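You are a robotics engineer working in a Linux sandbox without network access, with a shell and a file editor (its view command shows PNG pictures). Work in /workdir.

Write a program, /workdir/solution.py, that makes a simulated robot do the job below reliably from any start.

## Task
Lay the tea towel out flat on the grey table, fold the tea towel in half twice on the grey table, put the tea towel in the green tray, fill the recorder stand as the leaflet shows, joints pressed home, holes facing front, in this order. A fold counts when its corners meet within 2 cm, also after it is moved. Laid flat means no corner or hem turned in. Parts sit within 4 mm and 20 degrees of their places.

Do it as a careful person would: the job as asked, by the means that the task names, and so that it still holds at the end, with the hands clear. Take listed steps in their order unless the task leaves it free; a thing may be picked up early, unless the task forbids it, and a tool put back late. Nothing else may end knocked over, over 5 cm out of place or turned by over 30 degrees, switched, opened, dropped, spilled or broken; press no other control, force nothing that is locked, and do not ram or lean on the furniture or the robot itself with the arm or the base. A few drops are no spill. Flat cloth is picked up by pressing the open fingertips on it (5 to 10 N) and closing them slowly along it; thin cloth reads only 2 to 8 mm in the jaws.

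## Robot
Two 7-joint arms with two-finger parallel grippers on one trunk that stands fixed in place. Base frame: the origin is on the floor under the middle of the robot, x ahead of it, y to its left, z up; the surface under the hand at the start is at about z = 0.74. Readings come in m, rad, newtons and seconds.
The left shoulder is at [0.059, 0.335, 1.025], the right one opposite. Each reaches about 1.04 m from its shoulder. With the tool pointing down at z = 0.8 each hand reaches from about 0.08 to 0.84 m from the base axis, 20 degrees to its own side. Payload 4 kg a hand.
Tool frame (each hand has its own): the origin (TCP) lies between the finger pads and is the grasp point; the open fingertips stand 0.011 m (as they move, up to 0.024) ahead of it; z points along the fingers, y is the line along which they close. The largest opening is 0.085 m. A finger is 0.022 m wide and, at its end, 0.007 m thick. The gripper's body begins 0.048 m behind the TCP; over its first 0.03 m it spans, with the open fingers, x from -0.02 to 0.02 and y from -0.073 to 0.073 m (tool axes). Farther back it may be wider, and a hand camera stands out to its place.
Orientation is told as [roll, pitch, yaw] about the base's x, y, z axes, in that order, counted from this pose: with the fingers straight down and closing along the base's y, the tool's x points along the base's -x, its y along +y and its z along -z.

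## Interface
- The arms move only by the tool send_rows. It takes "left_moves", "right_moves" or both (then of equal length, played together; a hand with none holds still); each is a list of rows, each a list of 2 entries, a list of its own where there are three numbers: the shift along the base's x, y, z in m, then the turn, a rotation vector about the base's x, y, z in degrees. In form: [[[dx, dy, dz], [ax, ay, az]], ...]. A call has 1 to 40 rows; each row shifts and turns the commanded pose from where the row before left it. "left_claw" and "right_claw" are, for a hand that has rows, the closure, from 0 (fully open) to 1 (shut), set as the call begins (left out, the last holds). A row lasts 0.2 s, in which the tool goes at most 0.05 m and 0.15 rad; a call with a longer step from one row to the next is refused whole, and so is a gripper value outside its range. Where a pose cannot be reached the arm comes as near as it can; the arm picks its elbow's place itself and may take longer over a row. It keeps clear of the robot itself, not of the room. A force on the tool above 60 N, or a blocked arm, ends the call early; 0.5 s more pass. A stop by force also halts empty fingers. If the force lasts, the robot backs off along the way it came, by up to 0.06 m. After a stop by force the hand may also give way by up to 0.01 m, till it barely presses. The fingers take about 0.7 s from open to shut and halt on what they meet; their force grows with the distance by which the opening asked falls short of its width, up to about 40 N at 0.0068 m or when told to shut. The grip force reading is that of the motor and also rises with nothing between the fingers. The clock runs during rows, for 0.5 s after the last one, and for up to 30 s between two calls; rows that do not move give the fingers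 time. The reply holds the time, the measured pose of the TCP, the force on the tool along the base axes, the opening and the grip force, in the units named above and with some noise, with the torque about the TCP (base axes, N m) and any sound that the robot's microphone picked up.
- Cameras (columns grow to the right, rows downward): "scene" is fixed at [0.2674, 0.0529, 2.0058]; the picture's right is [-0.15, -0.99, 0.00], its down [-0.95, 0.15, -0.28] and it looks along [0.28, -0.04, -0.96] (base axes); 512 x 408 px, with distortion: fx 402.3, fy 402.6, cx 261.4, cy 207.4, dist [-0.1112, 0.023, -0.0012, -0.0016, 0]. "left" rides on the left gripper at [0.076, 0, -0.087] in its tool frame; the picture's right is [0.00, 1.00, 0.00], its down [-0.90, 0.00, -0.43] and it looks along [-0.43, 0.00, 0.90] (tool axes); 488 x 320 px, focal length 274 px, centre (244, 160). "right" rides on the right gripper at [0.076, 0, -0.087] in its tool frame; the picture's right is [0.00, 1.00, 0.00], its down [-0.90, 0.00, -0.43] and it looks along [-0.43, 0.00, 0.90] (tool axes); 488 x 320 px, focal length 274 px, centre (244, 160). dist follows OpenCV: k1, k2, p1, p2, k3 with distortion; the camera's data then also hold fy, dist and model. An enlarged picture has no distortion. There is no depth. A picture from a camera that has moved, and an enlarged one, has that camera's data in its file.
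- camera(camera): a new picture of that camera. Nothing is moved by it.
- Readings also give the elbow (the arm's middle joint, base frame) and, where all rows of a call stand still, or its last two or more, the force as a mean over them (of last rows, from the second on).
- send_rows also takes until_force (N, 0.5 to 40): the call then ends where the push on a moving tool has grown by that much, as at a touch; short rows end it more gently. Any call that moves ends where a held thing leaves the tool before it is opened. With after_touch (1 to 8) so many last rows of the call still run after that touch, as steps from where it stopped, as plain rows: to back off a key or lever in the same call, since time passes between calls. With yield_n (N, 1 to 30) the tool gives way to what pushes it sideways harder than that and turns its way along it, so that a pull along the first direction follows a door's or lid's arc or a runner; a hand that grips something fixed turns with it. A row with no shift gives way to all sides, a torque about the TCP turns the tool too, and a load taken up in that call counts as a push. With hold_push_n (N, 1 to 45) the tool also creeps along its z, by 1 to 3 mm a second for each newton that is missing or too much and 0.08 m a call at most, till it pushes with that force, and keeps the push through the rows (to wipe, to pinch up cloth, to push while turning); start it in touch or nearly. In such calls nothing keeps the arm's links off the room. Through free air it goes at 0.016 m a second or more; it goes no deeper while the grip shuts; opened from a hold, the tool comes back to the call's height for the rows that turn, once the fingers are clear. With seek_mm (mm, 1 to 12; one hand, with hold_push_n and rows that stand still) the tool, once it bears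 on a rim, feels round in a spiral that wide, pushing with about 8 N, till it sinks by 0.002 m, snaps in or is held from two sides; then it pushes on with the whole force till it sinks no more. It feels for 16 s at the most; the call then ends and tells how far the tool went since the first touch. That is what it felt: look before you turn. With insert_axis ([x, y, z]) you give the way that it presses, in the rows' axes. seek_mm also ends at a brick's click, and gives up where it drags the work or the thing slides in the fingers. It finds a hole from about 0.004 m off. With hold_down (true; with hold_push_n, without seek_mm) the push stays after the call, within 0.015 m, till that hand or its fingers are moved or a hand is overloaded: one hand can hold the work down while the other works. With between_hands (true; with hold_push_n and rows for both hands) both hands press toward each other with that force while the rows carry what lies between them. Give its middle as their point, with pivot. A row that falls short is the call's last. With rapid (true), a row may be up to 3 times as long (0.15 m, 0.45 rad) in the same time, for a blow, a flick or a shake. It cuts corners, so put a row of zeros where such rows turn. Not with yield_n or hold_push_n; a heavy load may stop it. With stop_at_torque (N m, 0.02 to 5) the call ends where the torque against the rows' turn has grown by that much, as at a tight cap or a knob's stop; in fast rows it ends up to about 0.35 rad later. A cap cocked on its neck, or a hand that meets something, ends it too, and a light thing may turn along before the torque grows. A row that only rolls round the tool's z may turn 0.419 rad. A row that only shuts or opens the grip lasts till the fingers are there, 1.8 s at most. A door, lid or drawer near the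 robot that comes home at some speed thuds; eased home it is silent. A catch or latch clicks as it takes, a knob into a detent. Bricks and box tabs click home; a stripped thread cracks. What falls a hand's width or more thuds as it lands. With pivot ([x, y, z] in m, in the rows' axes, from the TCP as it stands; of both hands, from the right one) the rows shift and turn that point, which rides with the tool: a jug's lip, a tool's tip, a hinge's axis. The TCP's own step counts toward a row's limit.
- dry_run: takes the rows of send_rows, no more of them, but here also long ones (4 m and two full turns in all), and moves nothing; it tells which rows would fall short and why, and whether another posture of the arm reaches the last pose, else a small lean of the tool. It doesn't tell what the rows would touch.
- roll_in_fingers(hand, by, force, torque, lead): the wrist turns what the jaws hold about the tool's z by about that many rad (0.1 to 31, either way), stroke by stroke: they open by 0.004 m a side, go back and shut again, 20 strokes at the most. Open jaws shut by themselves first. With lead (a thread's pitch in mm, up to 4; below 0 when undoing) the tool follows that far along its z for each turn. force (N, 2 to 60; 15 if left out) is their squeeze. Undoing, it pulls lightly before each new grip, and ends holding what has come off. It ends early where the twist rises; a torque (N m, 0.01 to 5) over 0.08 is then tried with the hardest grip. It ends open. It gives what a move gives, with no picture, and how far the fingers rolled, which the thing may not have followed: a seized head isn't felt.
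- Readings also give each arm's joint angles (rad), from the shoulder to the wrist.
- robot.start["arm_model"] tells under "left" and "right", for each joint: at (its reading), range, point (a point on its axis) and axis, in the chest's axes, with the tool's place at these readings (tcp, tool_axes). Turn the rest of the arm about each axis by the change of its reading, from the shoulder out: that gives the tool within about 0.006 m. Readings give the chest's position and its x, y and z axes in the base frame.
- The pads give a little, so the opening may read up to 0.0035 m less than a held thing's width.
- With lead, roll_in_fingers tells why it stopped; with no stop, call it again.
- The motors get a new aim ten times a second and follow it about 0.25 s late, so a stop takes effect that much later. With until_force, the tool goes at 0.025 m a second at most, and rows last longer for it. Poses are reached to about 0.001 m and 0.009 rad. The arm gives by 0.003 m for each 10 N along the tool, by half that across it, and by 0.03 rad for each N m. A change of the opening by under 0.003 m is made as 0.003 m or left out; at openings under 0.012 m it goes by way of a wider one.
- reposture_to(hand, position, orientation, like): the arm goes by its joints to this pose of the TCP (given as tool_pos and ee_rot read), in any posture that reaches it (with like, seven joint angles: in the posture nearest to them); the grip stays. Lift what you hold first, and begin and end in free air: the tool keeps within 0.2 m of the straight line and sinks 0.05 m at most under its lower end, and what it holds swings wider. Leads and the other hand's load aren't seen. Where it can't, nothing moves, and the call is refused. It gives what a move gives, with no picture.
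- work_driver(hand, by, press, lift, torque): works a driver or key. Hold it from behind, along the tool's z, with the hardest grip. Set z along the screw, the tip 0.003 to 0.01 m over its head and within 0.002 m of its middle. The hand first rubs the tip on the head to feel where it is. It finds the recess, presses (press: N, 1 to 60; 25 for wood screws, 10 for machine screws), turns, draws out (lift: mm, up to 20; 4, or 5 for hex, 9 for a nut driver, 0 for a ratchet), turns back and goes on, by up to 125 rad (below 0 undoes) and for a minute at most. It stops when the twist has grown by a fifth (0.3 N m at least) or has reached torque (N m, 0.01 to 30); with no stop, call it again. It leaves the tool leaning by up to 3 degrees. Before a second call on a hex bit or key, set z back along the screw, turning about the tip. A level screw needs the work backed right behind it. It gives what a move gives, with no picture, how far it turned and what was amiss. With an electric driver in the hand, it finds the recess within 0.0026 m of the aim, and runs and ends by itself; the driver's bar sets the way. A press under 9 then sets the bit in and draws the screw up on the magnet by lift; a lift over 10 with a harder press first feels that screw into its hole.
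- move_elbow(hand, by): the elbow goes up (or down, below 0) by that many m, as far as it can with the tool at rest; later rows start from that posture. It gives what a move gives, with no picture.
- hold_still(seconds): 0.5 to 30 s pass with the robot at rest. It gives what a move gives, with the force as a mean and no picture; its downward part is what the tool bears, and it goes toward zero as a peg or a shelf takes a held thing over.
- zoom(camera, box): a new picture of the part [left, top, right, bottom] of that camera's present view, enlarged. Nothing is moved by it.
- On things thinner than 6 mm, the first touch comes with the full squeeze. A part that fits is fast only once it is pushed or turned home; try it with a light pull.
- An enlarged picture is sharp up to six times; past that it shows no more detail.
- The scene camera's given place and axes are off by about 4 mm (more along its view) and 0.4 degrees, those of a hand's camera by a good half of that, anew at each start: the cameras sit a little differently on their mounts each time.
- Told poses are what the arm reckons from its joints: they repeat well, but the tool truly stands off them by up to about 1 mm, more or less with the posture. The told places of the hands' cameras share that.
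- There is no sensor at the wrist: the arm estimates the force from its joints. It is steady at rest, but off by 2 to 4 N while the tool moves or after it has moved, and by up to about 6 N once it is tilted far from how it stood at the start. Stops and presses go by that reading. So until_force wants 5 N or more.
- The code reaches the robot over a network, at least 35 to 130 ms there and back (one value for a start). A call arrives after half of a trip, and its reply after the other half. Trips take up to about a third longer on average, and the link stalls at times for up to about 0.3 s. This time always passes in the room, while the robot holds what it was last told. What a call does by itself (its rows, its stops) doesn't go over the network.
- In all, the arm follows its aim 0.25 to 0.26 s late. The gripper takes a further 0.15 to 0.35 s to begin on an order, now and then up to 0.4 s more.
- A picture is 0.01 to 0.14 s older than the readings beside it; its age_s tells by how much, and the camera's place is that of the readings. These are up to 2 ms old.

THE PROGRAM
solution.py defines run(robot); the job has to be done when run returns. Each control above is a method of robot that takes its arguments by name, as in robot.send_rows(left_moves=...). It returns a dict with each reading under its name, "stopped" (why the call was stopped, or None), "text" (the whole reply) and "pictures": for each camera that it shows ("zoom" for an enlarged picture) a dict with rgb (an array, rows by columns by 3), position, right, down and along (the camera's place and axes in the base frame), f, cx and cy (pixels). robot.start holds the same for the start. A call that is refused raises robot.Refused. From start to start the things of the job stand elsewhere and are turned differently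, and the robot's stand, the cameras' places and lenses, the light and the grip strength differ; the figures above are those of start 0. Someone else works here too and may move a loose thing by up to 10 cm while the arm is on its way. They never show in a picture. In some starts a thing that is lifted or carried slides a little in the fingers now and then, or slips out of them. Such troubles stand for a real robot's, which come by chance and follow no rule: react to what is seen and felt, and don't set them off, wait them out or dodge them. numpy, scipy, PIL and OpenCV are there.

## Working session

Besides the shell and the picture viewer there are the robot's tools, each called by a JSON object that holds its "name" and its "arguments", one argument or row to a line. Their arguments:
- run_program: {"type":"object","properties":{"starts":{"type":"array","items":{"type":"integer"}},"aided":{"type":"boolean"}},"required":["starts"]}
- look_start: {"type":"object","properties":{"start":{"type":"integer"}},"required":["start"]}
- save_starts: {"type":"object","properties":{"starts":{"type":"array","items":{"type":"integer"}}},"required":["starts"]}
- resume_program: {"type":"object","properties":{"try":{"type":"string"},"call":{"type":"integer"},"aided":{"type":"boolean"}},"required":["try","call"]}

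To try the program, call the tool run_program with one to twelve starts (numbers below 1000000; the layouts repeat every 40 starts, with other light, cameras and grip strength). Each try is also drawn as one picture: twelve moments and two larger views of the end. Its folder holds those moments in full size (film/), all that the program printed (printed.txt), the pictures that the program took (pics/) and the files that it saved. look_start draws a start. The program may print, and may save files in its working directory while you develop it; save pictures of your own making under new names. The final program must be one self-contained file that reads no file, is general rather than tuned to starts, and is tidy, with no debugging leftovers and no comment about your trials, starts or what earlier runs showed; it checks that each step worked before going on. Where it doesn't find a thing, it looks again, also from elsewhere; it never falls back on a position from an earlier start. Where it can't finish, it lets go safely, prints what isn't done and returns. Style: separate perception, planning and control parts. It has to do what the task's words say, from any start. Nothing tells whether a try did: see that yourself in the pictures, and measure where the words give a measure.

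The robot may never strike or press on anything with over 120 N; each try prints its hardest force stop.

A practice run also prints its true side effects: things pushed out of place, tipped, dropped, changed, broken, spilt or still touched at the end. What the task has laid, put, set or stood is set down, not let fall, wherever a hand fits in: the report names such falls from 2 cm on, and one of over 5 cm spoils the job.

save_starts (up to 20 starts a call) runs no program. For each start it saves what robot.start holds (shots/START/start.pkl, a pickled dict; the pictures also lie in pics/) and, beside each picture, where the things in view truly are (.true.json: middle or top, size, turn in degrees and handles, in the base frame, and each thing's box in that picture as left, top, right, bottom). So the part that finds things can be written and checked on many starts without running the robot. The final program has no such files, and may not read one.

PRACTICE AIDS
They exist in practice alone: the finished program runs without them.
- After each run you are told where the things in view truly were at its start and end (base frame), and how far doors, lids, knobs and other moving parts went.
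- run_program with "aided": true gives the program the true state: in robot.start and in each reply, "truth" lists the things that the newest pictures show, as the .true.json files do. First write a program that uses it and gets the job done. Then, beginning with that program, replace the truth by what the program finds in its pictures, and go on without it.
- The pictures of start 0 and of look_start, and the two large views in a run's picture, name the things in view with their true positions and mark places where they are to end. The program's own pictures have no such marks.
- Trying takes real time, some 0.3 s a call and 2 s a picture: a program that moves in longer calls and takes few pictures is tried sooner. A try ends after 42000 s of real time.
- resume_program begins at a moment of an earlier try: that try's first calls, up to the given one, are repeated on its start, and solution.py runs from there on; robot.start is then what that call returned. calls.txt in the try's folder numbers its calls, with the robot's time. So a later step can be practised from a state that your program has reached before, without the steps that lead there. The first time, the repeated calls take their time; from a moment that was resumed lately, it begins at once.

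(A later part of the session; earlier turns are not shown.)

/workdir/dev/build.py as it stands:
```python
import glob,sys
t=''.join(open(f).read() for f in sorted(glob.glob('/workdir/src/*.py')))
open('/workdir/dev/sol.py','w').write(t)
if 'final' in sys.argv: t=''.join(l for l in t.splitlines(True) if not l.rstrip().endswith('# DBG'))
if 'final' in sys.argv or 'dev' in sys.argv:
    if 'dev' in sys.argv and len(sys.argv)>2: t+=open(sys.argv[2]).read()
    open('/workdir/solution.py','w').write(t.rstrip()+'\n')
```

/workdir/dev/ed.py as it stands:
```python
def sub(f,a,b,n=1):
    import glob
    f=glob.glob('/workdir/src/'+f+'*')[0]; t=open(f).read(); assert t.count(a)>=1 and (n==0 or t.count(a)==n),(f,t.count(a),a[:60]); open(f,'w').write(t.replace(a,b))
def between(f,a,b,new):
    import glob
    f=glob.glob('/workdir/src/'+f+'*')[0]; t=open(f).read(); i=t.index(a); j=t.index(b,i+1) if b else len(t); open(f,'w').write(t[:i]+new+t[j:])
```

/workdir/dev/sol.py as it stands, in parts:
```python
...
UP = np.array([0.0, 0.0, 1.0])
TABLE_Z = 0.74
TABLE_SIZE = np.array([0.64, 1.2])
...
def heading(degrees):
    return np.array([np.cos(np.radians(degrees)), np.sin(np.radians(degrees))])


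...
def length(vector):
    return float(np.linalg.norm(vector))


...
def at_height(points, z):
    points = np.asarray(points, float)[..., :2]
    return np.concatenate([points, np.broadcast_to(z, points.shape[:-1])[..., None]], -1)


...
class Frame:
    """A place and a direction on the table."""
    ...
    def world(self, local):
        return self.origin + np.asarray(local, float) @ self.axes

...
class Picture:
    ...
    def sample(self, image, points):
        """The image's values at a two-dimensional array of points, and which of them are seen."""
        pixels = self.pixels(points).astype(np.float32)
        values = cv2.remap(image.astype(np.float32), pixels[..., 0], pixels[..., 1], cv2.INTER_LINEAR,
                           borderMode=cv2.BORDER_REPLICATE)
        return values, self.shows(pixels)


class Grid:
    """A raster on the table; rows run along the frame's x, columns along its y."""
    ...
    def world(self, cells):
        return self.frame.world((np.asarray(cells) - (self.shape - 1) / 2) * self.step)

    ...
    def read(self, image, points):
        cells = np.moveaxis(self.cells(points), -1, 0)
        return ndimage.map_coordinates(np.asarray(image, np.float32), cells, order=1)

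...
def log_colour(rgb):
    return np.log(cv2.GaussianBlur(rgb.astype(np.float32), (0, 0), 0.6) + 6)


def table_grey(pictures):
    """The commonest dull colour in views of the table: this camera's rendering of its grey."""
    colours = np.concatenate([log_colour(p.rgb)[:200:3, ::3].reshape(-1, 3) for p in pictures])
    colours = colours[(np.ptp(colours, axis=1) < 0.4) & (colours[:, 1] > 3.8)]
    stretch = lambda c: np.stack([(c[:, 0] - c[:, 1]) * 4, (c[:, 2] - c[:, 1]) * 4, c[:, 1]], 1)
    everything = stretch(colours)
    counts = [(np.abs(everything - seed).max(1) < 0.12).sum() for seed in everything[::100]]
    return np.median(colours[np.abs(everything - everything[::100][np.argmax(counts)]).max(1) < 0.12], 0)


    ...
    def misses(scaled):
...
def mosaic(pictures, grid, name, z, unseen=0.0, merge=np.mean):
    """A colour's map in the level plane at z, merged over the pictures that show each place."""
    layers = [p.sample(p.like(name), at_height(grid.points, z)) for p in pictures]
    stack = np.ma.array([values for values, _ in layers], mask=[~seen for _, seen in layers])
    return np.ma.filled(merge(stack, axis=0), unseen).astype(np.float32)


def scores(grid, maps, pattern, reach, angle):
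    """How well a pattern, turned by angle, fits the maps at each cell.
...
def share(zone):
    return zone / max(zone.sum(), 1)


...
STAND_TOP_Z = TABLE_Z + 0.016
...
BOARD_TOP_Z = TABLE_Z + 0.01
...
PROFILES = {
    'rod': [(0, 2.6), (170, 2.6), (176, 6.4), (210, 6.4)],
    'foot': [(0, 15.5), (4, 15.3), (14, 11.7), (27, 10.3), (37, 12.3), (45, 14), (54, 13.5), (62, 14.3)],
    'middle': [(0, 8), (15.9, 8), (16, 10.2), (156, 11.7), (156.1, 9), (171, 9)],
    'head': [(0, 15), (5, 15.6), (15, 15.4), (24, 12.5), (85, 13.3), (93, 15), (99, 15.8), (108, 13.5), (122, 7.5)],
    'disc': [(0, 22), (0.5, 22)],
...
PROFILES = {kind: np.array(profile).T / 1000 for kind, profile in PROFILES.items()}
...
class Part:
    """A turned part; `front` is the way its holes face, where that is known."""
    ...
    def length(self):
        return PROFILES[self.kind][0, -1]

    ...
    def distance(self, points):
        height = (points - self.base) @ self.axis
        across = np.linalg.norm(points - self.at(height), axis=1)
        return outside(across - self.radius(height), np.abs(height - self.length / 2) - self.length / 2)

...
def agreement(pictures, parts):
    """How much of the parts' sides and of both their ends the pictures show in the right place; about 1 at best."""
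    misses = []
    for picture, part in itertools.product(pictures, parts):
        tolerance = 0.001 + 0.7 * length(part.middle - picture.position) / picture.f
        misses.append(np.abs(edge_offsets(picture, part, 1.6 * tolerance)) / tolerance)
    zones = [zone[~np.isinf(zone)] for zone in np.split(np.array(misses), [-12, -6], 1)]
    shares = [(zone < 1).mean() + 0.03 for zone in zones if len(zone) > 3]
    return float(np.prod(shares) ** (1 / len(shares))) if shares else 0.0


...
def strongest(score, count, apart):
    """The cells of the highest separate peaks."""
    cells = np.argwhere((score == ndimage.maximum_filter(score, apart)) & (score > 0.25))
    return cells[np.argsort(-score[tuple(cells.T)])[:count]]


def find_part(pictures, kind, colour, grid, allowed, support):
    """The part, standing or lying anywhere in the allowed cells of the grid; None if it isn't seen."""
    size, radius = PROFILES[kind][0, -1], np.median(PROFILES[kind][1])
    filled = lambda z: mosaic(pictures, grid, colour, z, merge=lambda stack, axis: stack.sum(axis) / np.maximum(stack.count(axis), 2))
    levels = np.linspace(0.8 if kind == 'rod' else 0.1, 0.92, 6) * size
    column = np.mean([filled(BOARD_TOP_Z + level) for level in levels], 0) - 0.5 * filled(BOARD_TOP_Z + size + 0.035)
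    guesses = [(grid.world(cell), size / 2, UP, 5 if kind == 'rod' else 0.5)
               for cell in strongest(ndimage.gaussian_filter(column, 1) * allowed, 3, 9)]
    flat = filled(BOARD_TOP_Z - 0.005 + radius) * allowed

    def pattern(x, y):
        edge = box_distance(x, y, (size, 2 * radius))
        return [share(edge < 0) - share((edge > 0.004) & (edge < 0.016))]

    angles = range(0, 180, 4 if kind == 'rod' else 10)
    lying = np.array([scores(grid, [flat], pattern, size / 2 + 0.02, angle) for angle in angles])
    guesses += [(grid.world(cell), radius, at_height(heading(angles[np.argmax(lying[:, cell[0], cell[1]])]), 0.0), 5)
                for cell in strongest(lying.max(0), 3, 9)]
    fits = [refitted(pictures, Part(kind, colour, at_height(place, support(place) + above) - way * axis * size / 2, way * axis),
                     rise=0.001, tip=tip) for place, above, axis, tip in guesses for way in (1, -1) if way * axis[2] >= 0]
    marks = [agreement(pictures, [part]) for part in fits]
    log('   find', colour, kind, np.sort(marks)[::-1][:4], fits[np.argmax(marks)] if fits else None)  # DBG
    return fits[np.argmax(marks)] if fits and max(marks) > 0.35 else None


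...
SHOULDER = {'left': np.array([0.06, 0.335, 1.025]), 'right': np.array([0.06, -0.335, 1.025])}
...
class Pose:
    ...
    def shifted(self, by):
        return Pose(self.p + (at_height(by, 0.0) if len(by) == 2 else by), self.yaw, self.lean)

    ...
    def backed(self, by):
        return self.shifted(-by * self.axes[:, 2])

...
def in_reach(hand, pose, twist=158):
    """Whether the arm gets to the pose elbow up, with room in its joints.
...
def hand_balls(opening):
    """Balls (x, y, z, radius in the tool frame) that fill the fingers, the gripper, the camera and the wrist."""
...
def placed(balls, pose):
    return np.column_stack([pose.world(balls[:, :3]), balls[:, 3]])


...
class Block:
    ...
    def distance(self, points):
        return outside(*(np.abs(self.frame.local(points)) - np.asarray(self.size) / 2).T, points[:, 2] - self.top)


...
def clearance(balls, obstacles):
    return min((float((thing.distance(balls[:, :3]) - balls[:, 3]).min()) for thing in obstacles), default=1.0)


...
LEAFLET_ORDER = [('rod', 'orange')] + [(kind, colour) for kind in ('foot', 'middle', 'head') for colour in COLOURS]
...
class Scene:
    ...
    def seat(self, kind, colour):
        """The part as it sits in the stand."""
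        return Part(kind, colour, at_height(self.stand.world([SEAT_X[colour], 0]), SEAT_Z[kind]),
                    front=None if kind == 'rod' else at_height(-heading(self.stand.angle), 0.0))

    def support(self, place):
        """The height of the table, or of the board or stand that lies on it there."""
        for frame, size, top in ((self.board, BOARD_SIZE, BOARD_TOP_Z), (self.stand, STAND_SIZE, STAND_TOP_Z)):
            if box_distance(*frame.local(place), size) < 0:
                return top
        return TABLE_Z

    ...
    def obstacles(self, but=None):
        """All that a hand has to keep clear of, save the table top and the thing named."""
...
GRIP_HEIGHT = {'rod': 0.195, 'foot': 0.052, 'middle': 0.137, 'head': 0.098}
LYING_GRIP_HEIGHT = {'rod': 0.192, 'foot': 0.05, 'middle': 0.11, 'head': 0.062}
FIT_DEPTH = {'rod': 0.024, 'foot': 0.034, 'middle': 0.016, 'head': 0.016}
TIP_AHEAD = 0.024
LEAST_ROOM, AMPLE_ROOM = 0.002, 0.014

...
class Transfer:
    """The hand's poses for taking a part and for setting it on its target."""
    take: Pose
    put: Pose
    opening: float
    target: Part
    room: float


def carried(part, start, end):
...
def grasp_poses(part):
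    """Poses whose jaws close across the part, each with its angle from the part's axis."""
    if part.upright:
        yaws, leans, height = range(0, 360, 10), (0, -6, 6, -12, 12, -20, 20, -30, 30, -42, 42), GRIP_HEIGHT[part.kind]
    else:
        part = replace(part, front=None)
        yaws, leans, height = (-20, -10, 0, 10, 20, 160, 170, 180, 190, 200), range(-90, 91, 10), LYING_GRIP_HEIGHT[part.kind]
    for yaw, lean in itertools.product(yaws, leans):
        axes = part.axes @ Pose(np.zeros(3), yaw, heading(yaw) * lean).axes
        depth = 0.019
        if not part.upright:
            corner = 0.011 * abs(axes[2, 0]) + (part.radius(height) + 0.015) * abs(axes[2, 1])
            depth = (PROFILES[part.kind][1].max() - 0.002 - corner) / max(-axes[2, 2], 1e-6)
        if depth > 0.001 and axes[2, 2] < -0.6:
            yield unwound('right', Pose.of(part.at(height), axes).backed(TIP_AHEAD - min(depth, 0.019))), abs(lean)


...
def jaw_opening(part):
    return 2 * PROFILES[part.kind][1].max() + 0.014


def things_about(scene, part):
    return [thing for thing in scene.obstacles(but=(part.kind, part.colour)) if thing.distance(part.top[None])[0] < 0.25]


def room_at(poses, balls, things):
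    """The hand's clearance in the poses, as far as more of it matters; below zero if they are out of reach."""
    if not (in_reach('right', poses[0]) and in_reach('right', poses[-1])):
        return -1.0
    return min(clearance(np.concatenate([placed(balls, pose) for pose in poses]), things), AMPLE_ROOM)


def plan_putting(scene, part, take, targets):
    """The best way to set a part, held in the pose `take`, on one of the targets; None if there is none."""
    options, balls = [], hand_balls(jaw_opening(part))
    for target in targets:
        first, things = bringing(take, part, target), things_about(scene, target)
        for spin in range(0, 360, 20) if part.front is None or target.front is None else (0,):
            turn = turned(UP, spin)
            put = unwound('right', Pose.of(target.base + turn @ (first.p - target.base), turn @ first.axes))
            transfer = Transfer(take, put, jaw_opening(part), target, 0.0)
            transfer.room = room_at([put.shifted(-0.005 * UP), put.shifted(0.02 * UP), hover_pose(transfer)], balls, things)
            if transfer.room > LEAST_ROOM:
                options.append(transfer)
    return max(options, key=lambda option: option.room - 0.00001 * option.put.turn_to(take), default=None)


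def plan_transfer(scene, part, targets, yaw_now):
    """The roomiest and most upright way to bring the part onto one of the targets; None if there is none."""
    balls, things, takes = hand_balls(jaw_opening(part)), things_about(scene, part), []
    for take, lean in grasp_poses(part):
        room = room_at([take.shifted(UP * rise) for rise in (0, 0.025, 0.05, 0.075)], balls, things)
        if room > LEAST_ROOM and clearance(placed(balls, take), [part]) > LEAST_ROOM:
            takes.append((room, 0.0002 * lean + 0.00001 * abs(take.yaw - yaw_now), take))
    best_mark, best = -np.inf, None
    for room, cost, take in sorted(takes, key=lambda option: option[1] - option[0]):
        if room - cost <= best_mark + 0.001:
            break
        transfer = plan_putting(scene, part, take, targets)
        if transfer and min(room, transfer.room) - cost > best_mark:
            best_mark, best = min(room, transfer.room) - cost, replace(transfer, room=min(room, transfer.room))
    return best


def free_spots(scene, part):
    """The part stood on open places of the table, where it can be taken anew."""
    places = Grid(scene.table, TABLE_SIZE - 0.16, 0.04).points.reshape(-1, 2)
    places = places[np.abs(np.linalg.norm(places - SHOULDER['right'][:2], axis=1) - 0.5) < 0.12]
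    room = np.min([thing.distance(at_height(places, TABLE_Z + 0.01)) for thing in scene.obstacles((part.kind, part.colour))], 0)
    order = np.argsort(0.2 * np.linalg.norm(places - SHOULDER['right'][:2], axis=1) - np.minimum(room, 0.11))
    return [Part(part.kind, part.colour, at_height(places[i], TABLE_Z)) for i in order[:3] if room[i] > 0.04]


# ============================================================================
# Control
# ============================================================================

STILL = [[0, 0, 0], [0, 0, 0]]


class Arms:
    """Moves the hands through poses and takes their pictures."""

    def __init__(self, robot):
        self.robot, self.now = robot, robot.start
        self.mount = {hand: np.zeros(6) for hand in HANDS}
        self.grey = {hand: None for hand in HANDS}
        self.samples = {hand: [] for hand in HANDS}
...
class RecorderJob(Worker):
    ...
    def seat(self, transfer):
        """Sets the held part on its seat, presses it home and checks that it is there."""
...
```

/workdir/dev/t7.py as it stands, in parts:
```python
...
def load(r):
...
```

View /workdir/view/a.png

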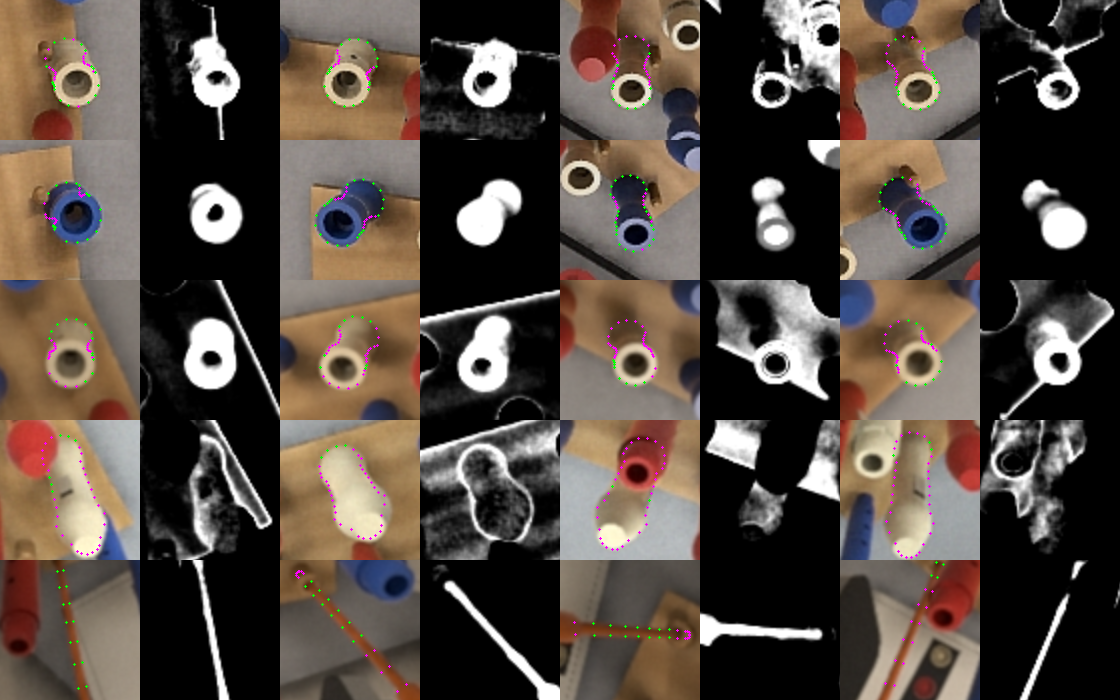

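```bash
cd /workdir && cat > /tmp/e.py <<'E'
import sys; sys.path.insert(0,'dev')
from ed import *
sub('10_','''    """The commonest dull colour in views of the table: this camera's rendering of its grey."""
    colours = np.concatenate([log_colour(p.rgb)[:200:3, ::3].reshape(-1, 3) for p in pictures])
''','''    """The commonest dull colour on the table top before the robot: this camera's rendering of its grey."""
    places = at_height(Grid(Frame(np.array([0.58, 0.0]), 0), (0.28, 0.9), 0.006).points, TABLE_Z)
    colours = np.concatenate([values[seen] for values, seen in (p.sample(log_colour(p.rgb), places) for p in pictures)])
''')
sub('55_',"size) < 0:\n                return top","size) < 0.008:\n                return top")
sub('40_','''/ tolerance)
    zones''','''/ tolerance)
        if part.kind == 'rod' and part.upright and part.base[2] < STAND_TOP_Z + 0.02:
            misses[-1][-12:-6] = np.inf
    zones''')
sub('40_','''right place; about 1 at best."""''','''right place; about 1 at best.

    The lower end of a standing rod is hidden in its socket and doesn't count.
    """''')
sub('40_',"* allowed, 3, 9)]\n    flat","* allowed, 6, 9)]\n    flat")
E
python /tmp/e.py && python dev/build.py && rm /tmp/gm_*; python dev/t8.py 028_start35 028_start5 029_start62 029_start76 029_start79 030_start51 | grep -v LYING
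```

```text
028_start35 or 0 [0.95] bm 1 [0.58 0.13] rm 1 [0.94 0.13] cm 1 [0.72 0.18] bh 0 [0.81 0.27] rh 1 [0.95 0.26] ch 1 [0.61 0.21] bf 0 [0.85 0.19] rf 1 [0.88 0.21] cf 3 [0.43 0.26] 
028_start5 or 1 [0.98] bm 1 [0.67 0.13] rm 1 [0.94 0.16] cm 1 [0.83 0.18] bh 1 [0.75 0.26] rh 1 [0.94 0.33] ch 1 [0.7  0.25] bf 1 [0.88 0.16] rf 0 [0.99 0.2 ] cf None [0.32 0.32] 
029_start62 or 1 [0.98] bm 1 [0.65 0.17] rm 1 [0.95 0.15] cm 1 [0.66 0.26] bh 1 [0.8  0.56] 
  rh 1 [0.99 0.32] ch 1 [0.71 0.24] bf 1 [0.9  0.16] rf 1 [1.02 0.2 ] cf 1 [0.86 0.85] 
029_start76 or 0 [0.96] bm 1 [0.64 0.16] rm 1 [0.92 0.16] cm 1 [0.91 0.21] bh 1 [0.58 0.24] rh 1 [0.91 0.32] ch 1 [0.76 0.18] bf 1 [0.82 0.17] rf 1 [0.87 0.75] 
  cf None [0.31 0.3 ] 
029_start79 or 1 [0.91] bm 0 [0.72 0.17] rm 1 [0.87 0.15] cm 1 [0.9  0.17] bh 1 [0.66 0.29] rh 1 [0.89 0.62] 
  ch 1 [0.8  0.39] bf 1 [0.83 0.23] rf 1 [0.88 0.2 ] cf 1 [0.7  0.69] 
030_start51 or 1 [0.74] bm 2 [0.49 0.17] rm 1 [0.66 0.1 ] cm 1 [0.84 0.18] bh 2 [0.62 0.34] rh 1 [0.82 0.28] ch 1 [0.7  0.25] bf 1 [0.71 0.14] rf 1 [0.91 0.15] cf 1 [0.79 0.79] 
(960, 976, 3)
```

```bash
cd /workdir && cat > /tmp/t.py <<'E'
import sys; sys.path.insert(0,'/workdir/dev')
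from t7 import *
ims=[]
for r in ['028_start5','029_start76','028_start35']:
    V,T=load(r); x=T['cream foot joint']; sc=pickle.load(open(f'/tmp/scene_{r}.pkl','rb')); grid=Grid(sc.board,(.36,.2),.003); pictures=V[8:12]; size=.062
    filled = lambda z: mosaic(pictures, grid, 'cream', z, merge=lambda stack, axis: stack.sum(axis) / np.maximum(stack.count(axis), 2))
    levels = np.linspace(0.1, 0.92, 6) * size
    column = ndimage.gaussian_filter(np.mean([filled(BOARD_TOP_Z + level) for level in levels], 0) - 0.5 * filled(BOARD_TOP_Z + size + 0.035),1)
    print([(round(length(grid.world(c)-x['centre'][:2])*1000),round(float(column[tuple(c)]),2)) for c in strongest(column,14,9)], grid.read(column,np.array([x['centre'][:2]])))
    top=filled(BOARD_TOP_Z+size)
    ring=scores(grid,[top],lambda x,y:[share(np.abs(np.hypot(x,y)-.0115)<.002)-share(np.abs(np.hypot(x,y)-.019)<.002)],.03,0)
    print([(round(length(grid.world(c)-x['centre'][:2])*1000),round(float(ring[tuple(c)]),2)) for c in strongest(ring,6,9)])
E
python /tmp/t.py
```

```text
[(11, 0.73), (13, 0.68), (90, 0.48), (124, 0.47), (139, 0.47), (147, 0.4), (142, 0.39), (116, 0.34), (175, 0.33), (82, 0.31)] [0.40407613]
[(1, 0.65), (126, 0.29), (94, 0.28)]
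[(12, 0.76), (12, 0.72), (149, 0.5), (88, 0.47), (123, 0.41), (70, 0.4), (92, 0.33), (39, 0.32), (113, 0.26)] [0.34211046]
[(2, 0.67), (92, 0.35), (133, 0.28)]
[(13, 0.62), (11, 0.62), (118, 0.44), (101, 0.42), (86, 0.38), (145, 0.37), (70, 0.36), (166, 0.33), (141, 0.32), (135, 0.32), (88, 0.32), (38, 0.28), (161, 0.27), (133, 0.26)] [0.30244777]
[(1, 0.7), (98, 0.3), (112, 0.29)]
```

```bash
cd /workdir && cat > /tmp/e.py <<'E'
import sys; sys.path.insert(0,'dev')
from ed import *
sub('40_','''    guesses = [(grid.world(cell), size / 2, UP, 5 if kind == 'rod' else 0.5)
               for cell in strongest(ndimage.gaussian_filter(column, 1) * allowed, 6, 9)]''','''    ring = lambda x, y, grow: share(np.abs(np.hypot(x, y) - PROFILES[kind][1, -1] - grow) < 0.002)
    rim = scores(grid, [filled(BOARD_TOP_Z + size)], lambda x, y: [ring(x, y, -0.003) - ring(x, y, 0.005)], 0.03, 0)
    guesses = [(grid.world(cell), size / 2, UP, 5 if kind == 'rod' else 0.5)
               for score in (ndimage.gaussian_filter(column, 1), rim) for cell in strongest(score * allowed, 3, 9)]''')

# planning: lying targets, cost by the tool's lean
sub('65_','''    """Poses whose jaws close across the part, each with its angle from the part's axis."""''','''    """Poses whose jaws close across the part."""''')
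sub('65_',".backed(TIP_AHEAD - min(depth, 0.019))), abs(lean)",".backed(TIP_AHEAD - min(depth, 0.019)))")
sub('65_',"range(0, 360, 20) if part.front is None or target.front is None else (0,)","range(0, 360, 20) if target.upright and (part.front is None or target.front is None) else (0,)")
between('65_','def plan_transfer(',None,'''def plan_transfer(scene, part, targets, yaw_now):
    """The roomiest and most upright way to bring the part onto one of the targets; None if there is none."""
    balls, things, takes = hand_balls(jaw_opening(part)), things_about(scene, part), []
    cost = lambda take, put: 0.0002 * max(length(take.lean), length(put.lean)) + 0.00001 * abs(take.yaw - yaw_now)
    for take in grasp_poses(part):
        room = room_at([take.shifted(UP * rise) for rise in (0, 0.025, 0.05, 0.075)], balls, things)
        if room > LEAST_ROOM and clearance(placed(balls, take), [part]) > LEAST_ROOM:
            takes.append((room, take))
    best_mark, best = -np.inf, None
    for room, take in sorted(takes, key=lambda option: cost(option[1], option[1]) - option[0]):
        if room - cost(take, take) <= best_mark + 0.001:
            break
        transfer = plan_putting(scene, part, take, targets)
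        if transfer and min(room, transfer.room) - cost(take, transfer.put) > best_mark:
            best = replace(transfer, room=min(room, transfer.room))
            best_mark = best.room - cost(take, best.put)
    return best


def free_spots(scene, part, lying=False):
    """The part stood or laid on open places of the table, where it can be taken anew."""
    places = Grid(scene.table, TABLE_SIZE - 0.16, 0.03).points.reshape(-1, 2)
    places = places[np.abs(np.linalg.norm(places - SHOULDER['right'][:2], axis=1) - 0.53) < 0.13]
    room = np.min([thing.distance(at_height(places, TABLE_Z + 0.01)) for thing in scene.obstacles((part.kind, part.colour))], 0)
    order = np.argsort(0.2 * np.linalg.norm(places - SHOULDER['right'][:2], axis=1) - np.minimum(room, 0.13))
    spots = [places[i] for i in order[:12:3] if room[i] > 0.04]
    if not lying:
        return [Part(part.kind, part.colour, at_height(place, TABLE_Z)) for place in spots]
    axes = [at_height(heading(angle), 0.0) for angle in range(15, 360, 30)]
    return [Part(part.kind, part.colour, at_height(place, TABLE_Z + PROFILES[part.kind][1].max()) - axis * part.length / 2, axis)
            for place in spots[:2] for axis in axes]


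def plan_next_move(scene, part, yaw_now):
    """The transfer onto the part's seat; else one that stands it up; else one that lays it where it can be stood up."""
    if part.kind == 'rod' or (part.upright and part.front is not None):
        transfer = plan_transfer(scene, part, [scene.seat(part.kind, part.colour)], yaw_now)
        if transfer:
            return replace(transfer, seats=True)
    goals = lambda: [scene.seat('rod', 'orange')] if part.kind == 'rod' else free_spots(scene, part)
    transfer = plan_transfer(scene, part, goals(), yaw_now)
    if part.upright or (transfer and transfer.room > 0.004):
        return transfer
    for spot in free_spots(scene, part, lying=True):
        onward = plan_transfer(scene, spot, goals()[:2], yaw_now)
        laying = onward and onward.room > 0.008 and plan_transfer(scene, part, [spot], yaw_now)
        if laying and not (transfer and transfer.room > laying.room):
            return laying
    return transfer
''')
sub('65_',"    room: float\n","    room: float\n    seats: bool = False\n")
E
python /tmp/e.py && python dev/build.py && python dev/t8.py 028_start35 028_start5 029_start76 | grep -v LYING; cat dev/t6.py; cat > dev/t9.py <<'E'
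import sys; sys.path.insert(0,'/workdir/dev')
from sol import *
for r in ['029_start62','029_start76','029_start79']:
    sc=pickle.load(open(f'/tmp/scene_{r}.pkl','rb'))
    for key in LEAFLET_ORDER:
        p=sc.loose[key]
        while not p.upright:
            t=time.time(); tr=plan_next_move(sc,p,180); print(r,p,tr and (tr.take,tr.put,tr.target,round(tr.room,4)),round(time.time()-t,1))
            if not tr: break
            p=sc.loose[key]=tr.target
        sc.loose.pop(key); sc.fitted.append(key)
E
python dev/t9.py
```

```text
028_start35 or 0 [0.95 0.95] bm 1 [0.61 0.58] rm 1 [0.94 0.94] cm 1 [0.72 0.19] bh 0 [0.81 0.81] rh 1 [0.95 0.95] ch 1 [0.61 0.61] bf 0 [0.85 0.85] rf 1 [0.88 0.88] cf 0 [0.73 0.43] 
028_start5 or 1 [0.98 0.98] bm 1 [0.67 0.67] rm 1 [0.94 0.94] cm 1 [0.84 0.83] bh 1 [0.75 0.75] rh 1 [0.94 0.94] ch 1 [0.71 0.7 ] bf 1 [0.9  0.88] rf 0 [0.99 0.99] cf 1 [0.85 0.32] 
029_start76 or 0 [0.96 0.96] bm 1 [0.64 0.64] rm 1 [0.94 0.92] cm 1 [0.91 0.89] bh 1 [0.62 0.58] rh 1 [0.91 0.91] ch 1 [0.76 0.76] bf 1 [0.82 0.82] rf 1 [0.87 0.75] 
  cf 1 [0.77 0.31] 
(320, 976, 3)
import sys; sys.path.insert(0,'/workdir/dev')
from t4 import *; from tru import things
F=lambda t:Frame(np.array(t.get('centre',t.get('top'))[:2]),t['yaw']+90)
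def scene_of(s):
    T=things(s); tb=F(T['grey table']) if 'grey table' in T else Frame(np.array(T['leaflet']['centre'][:2])+[-.2,.32],T['leaflet']['yaw']+90)
    sc=Scene(tb,F(T['green tray']) if 'green tray' in T else F(T['towel tray']) if 'towel tray' in T else Frame(tb.world([-.07,.33]),0),F(T['leaflet']) if 'leaflet' in T else Frame(tb.world([.205,-.3]),tb.angle),F(T['recorder stand']),F(T['drying board']))
    return sc,T
if __name__=='__main__':
  sol.log=lambda *a:0
  for s in range(40):
    sc,T=scene_of(s); o=[]; t0=time.time()
    for k,c in ALL:
        t=T.get(NAME(k,c))
        if not t: continue
        ax=UP if t['tilt']<10 else at_height(heading(t['yaw']+90),0.)
        sc.loose[k,c]=Part(k,c,np.array(t['centre'])-ax*PROFILES[k][0,-1]/2,ax,at_height(heading(t['yaw']-90),0.) if k!='rod' and t['tilt']<10 else None)
    for key in ALL:
        p=sc.loose.get(key)
        if p:
          tr=p.upright and plan_transfer(sc,p,[sc.seat(*key)],180); tag=''
          if not tr: tr=plan_transfer(sc,p,free_spots(sc,p),180); tag='S' if p.upright else 'L'
          if tr and not route('right',tr.take.shifted(.045*UP),hover_pose(tr),loaded_balls(tr.take,p),sc.obstacles(key)): tag+='R!'
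          o.append(tag+(f'{tr.room*1000:.0f}/{length(tr.put.lean):.0f}' if tr else 'NONE')); del sc.loose[key]
        sc.fitted.append(key)
    print(s,*[x if x!='14/0' else '.' for x in o],f'{time.time()-t0:.0f}s')
029_start62 [blue head [0.3834, -0.3622, 0.7638] tilt 92.9@-130 front None] None 9.1
029_start76 [red foot [0.4306, -0.4862, 0.7534] tilt 89.1@-110 front None] None 8.7
029_start79 [red head [0.5859, -0.3092, 0.7648] tilt 86.5@-106 front None] None 11.6
```

```bash
cd /workdir && cat > /tmp/t.py <<'E'
import sys; sys.path.insert(0,'/workdir/dev')
from sol import *
for r in ['029_start62','029_start76','029_start79']:
    sc=pickle.load(open(f'/tmp/scene_{r}.pkl','rb'))
    for key in LEAFLET_ORDER:
        p=sc.loose[key]
        if not p.upright:
            balls, things = hand_balls(jaw_opening(p)), things_about(sc, p); R=[]
            for take in grasp_poses(p):
                b=np.concatenate([placed(balls,take.shifted(UP*z)) for z in (0,.025,.05,.075)]); c=[clearance(b,[t]) for t in things]; i=np.argmin(c)
                R.append((round(min(c),4),round(clearance(placed(balls, take), [p]),4),in_reach('right',take),in_reach('right',take.shifted(UP*.075)),take,things[i] if isinstance(things[i],Part) else things[i].size))
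            R.sort(key=lambda x:-x[0]-x[2]*x[3]); print(p,len(R),sum(x[2] for x in R)); [print('  ',*x) for x in R[:4]]
            print(free_spots(sc,p))
        sc.loose.pop(key); sc.fitted.append(key)
E
python /tmp/t.py | cut -c1-250
```

```text
[blue head [0.3834, -0.3622, 0.7638] tilt 92.9@-130 front None] 40 16
   -0.0072 0.0092 True True <[0.3874, -0.3681, 0.7826] y51 l20@132> [wood peg [0.3676, -0.3408, 0.764] tilt 0.0@0 front None]
   -0.0072 0.0092 True True <[0.3874, -0.3681, 0.7826] y231 l20@132> [wood peg [0.3676, -0.3408, 0.764] tilt 0.0@0 front None]
   -0.0077 0.0093 True True <[0.3853, -0.3714, 0.7838] y49 l24@107> (4, 1)
   -0.0077 0.0093 True True <[0.3853, -0.3714, 0.7838] y229 l24@107> (4, 1)
[[blue head [0.3521, 0.0646, 0.801] tilt 0.0@0 front None], [blue head [0.3532, 0.1246, 0.801] tilt 0.0@0 front None], [blue head [0.3831, 0.1241, 0.801] tilt 0.0@0 front None], [blue head [0.4131, 0.1235, 0.801] tilt 0.0@0 front None]]
[red foot [0.4306, -0.4862, 0.7534] tilt 89.1@-110 front None] 40 34
   -0.0106 0.0083 True True <[0.4204, -0.5055, 0.7702] y251 l13@23> (4, 1)
   -0.0126 0.0084 True True <[0.4266, -0.5047, 0.769] y250 l10@165> [blue head [0.4757, -0.4225, 0.8112] tilt 0.5@173 front None]
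   -0.0157 0.0093 True True <[0.4241, -0.5038, 0.7644] y250 l1@-110> [blue head [0.4757, -0.4225, 0.8112] tilt 0.5@173 front None]
   -0.0259 0.0082 True True <[0.4306, -0.5061, 0.7727] y250 l20@162> (4, 1)
[[red foot [0.366, 0.0911, 0.771] tilt 0.0@0 front None], [red foot [0.426, 0.0943, 0.771] tilt 0.0@0 front None], [red foot [0.4559, 0.0958, 0.771] tilt 0.0@0 front None], [red foot [0.3645, 0.1211, 0.771] tilt 0.0@0 front None]]
[red head [0.5859, -0.3092, 0.7648] tilt 86.5@-106 front None] 48 44
   -0.0018 0.0092 True True <[0.5908, -0.3184, 0.7852] y70 l26@122> [wood peg [0.6106, -0.3058, 0.764] tilt 0.0@0 front None]
   -0.0018 0.0092 True True <[0.5908, -0.3184, 0.7852] y250 l26@122> [wood peg [0.6106, -0.3058, 0.764] tilt 0.0@0 front None]
   -0.0023 0.0093 True True <[0.5796, -0.3213, 0.7814] y78 l38@61> [wood peg [0.6106, -0.3058, 0.764] tilt 0.0@0 front None]
   -0.0023 0.0093 True True <[0.5796, -0.3213, 0.7814] y258 l38@61> [wood peg [0.6106, -0.3058, 0.764] tilt 0.0@0 front None]
[[red head [0.4397, -0.0137, 0.801] tilt 0.0@0 front None], [red head [0.4678, 0.0181, 0.801] tilt 0.0@0 front None], [red head [0.466, 0.048, 0.801] tilt 0.0@0 front None], [red head [0.4416, -0.0436, 0.801] tilt 0.0@0 front None]]
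```

```bash
cd /workdir && cat > /tmp/e.py <<'E'
import sys; sys.path.insert(0,'dev')
from ed import *
sub('65_',"LYING_GRIP_HEIGHT = {'rod': 0.192, 'foot': 0.05, 'middle': 0.11, 'head': 0.062}","LYING_GRIP_HEIGHTS = {'rod': [0.192], 'foot': [0.047, 0.03, 0.016], 'middle': [0.11, 0.08, 0.05], 'head': [0.065, 0.088, 0.04]}")
sub('65_',"yaws, leans, height = range(0, 360, 10), (0, -6, 6, -12, 12, -20, 20, -30, 30, -42, 42), GRIP_HEIGHT[part.kind]","heights, yaws, leans = [GRIP_HEIGHT[part.kind]], range(0, 360, 10), (0, -6, 6, -12, 12, -20, 20, -30, 30, -42, 42)")
sub('65_',"yaws, leans, height = (-20, -10, 0, 10, 20, 160, 170, 180, 190, 200), range(-90, 91, 10), LYING_GRIP_HEIGHT[part.kind]","heights, yaws, leans = LYING_GRIP_HEIGHTS[part.kind], (-10, 0, 10, 170, 180, 190), range(-120, 121, 10)")
sub('65_',"for yaw, lean in itertools.product(yaws, leans):","for height, yaw, lean in itertools.product(heights, yaws, leans):")
sub('65_',"return 2 * PROFILES[part.kind][1].max() + 0.014","return 2 * PROFILES[part.kind][1].max() + (0.014 if part.upright else 0.008)")
sub('65_','''    if not (in_reach('right', poses[0]) and in_reach('right', poses[-1])):
        return -1.0''','''    lowest = placed(balls, poses[0])
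    if not (in_reach('right', poses[0]) and in_reach('right', poses[-1])) or min(lowest[:, 2] - lowest[:, 3]) < TABLE_Z - 0.006:
        return -1.0''')
E
python /tmp/e.py && python dev/build.py && python dev/t9.py | cut -c1-250;  python /tmp/t.py | grep '^  ' | cut -c1-150 | sed -n '1p;5p;9p'
```

```text
029_start62 [blue head [0.3834, -0.3622, 0.7638] tilt 92.9@-130 front None] (<[0.3659, -0.3878, 0.7791] y230 l16@88>, <[0.4, 0.1345, 0.831] y320 l80@-40>, [blue head [0.4131, 0.1235, 0.801] tilt 0.0@0 front None], 0.0093) 0.3
029_start76 [red foot [0.4306, -0.4862, 0.7534] tilt 89.1@-110 front None] None 33.0
029_start79 [red head [0.5859, -0.3092, 0.7648] tilt 86.5@-106 front None] (<[0.5733, -0.3427, 0.7836] y257 l28@55>, <[0.4375, -0.0273, 0.8378] y284 l60@-76>, [red head [0.4416, -0.0436, 0.801] tilt 0.0@0 front None], 0.0052) 1.2
   0.0093 0.0044 True True <[0.3659, -0.3878, 0.7791] y50 l16@88> (4, 1)
   -0.0038 0.0067 True True <[0.4304, -0.478, 0.7703] y248 l23@-86> [blue head [0.4757, -0.4225, 0.8112] tilt 0.5@173 front None]
   0.0052 0.0045 True True <[0.5733, -0.3427, 0.7836] y77 l28@55> [0.31  0.115]
```

```bash
cd /workdir && cat > /tmp/e.py <<'E'
import sys; sys.path.insert(0,'dev')
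from ed import *
between('65_','def room_at(','def plan_putting(','''def room_at(poses, balls, things):
    """The hand's clearance in the poses, as far as more of it matters; below zero if they are out of reach."""
    if length(poses[0].lean) > MOST_LEAN or not (in_reach('right', poses[0]) and in_reach('right', poses[-1])):
        return -1.0
    balls = np.concatenate([placed(balls, pose) for pose in poses])
    return min(clearance(balls, things), AMPLE_ROOM) if min(balls[:, 2] - balls[:, 3]) > TABLE_Z - 0.006 else -1.0


''')
sub('65_',"LEAST_ROOM, AMPLE_ROOM","MOST_LEAN = 52\nLEAST_ROOM, AMPLE_ROOM")
sub('65_'," and axes[2, 2] < -0.6:"," and axes[2, 2] < -0.5:")
between('65_','def plan_transfer(','    best_mark, best =','''def clear_grasps(scene, part):
    """The poses in which the part can be taken, each after its clearance."""
    balls, things = hand_balls(jaw_opening(part)), things_about(scene, part)
    takes = [(room_at([take.shifted(UP * rise) for rise in (0, 0.025, 0.05, 0.075)], balls, things), take)
             for take in grasp_poses(part)]
    return [(room, take) for room, take in takes if room > LEAST_ROOM and clearance(placed(balls, take), [part]) > LEAST_ROOM]


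def plan_transfer(scene, part, takes, targets, yaw_now):
    """The roomiest and most upright way to bring the part onto one of the targets; None if there is none."""
    cost = lambda take, put: 0.0002 * max(length(take.lean), length(put.lean)) + 0.00001 * abs(take.yaw - yaw_now)
''')
between('65_','def plan_next_move(',None,'''def plan_next_move(scene, part, yaw_now, to_seat=True):
    """The transfer onto the part's seat; else one that stands it up; else one that lays it where it is easier to take."""
    takes, rod = clear_grasps(scene, part), part.kind == 'rod'
    seat = [scene.seat(part.kind, part.colour)] if to_seat else []
    if rod or (part.upright and part.front is not None):
        transfer = plan_transfer(scene, part, takes, seat, yaw_now)
        if transfer:
            return replace(transfer, seats=True)
    goals = seat if rod else free_spots(scene, part)
    transfer = plan_transfer(scene, part, takes, goals, yaw_now)
    if part.upright or not takes or (transfer and transfer.room > 0.6 * max(room for room, _ in takes)):
        return transfer
    for spot in free_spots(scene, part, lying=True):
        laying = plan_transfer(scene, part, takes, [spot], yaw_now)
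        if laying and laying.room > 0.6 * max(room for room, _ in takes):
            onward = plan_transfer(scene, spot, clear_grasps(scene, spot), goals[:2], yaw_now)
            if onward and onward.room > 0.008:
                return laying
    return transfer
''')
E
python /tmp/e.py && python dev/build.py && python dev/t9.py | cut -c1-250
```

```text
029_start62 [blue head [0.3834, -0.3622, 0.7638] tilt 92.9@-130 front None] (<[0.3677, -0.3852, 0.7778] y230 l10@124>, <[0.3781, 0.0718, 0.7714] y375 l1@-75>, [blue head [0.3521, 0.0646, 0.7558] tilt 90.0@15 front None], 0.0088) 1.3
029_start62 [blue head [0.3521, 0.0646, 0.7558] tilt 90.0@15 front None] (<[0.3443, 0.0654, 0.7719] y191 l41@-153>, <[0.3974, 0.1278, 0.7937] y165 l50@-15>, [blue head [0.4131, 0.1235, 0.801] tilt 0.0@0 front None], 0.014) 1.9
029_start76 [red foot [0.4306, -0.4862, 0.7534] tilt 89.1@-110 front None] None 0.2
029_start79 [red head [0.5859, -0.3092, 0.7648] tilt 86.5@-106 front None] (<[0.5787, -0.3345, 0.7773] y254 l3@-106>, <[0.4655, -0.0056, 0.7666] y375 l6@-75>, [red head [0.4397, -0.0137, 0.7558] tilt 90.0@15 front None], 0.0032) 1.6
029_start79 [red head [0.4397, -0.0137, 0.7558] tilt 90.0@15 front None] (<[0.4289, -0.0166, 0.7675] y195 l40@-165>, <[0.4292, -0.0088, 0.7898] y155 l50@-25>, [red head [0.4397, -0.0137, 0.801] tilt 0.0@0 front None], 0.014) 1.5
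```

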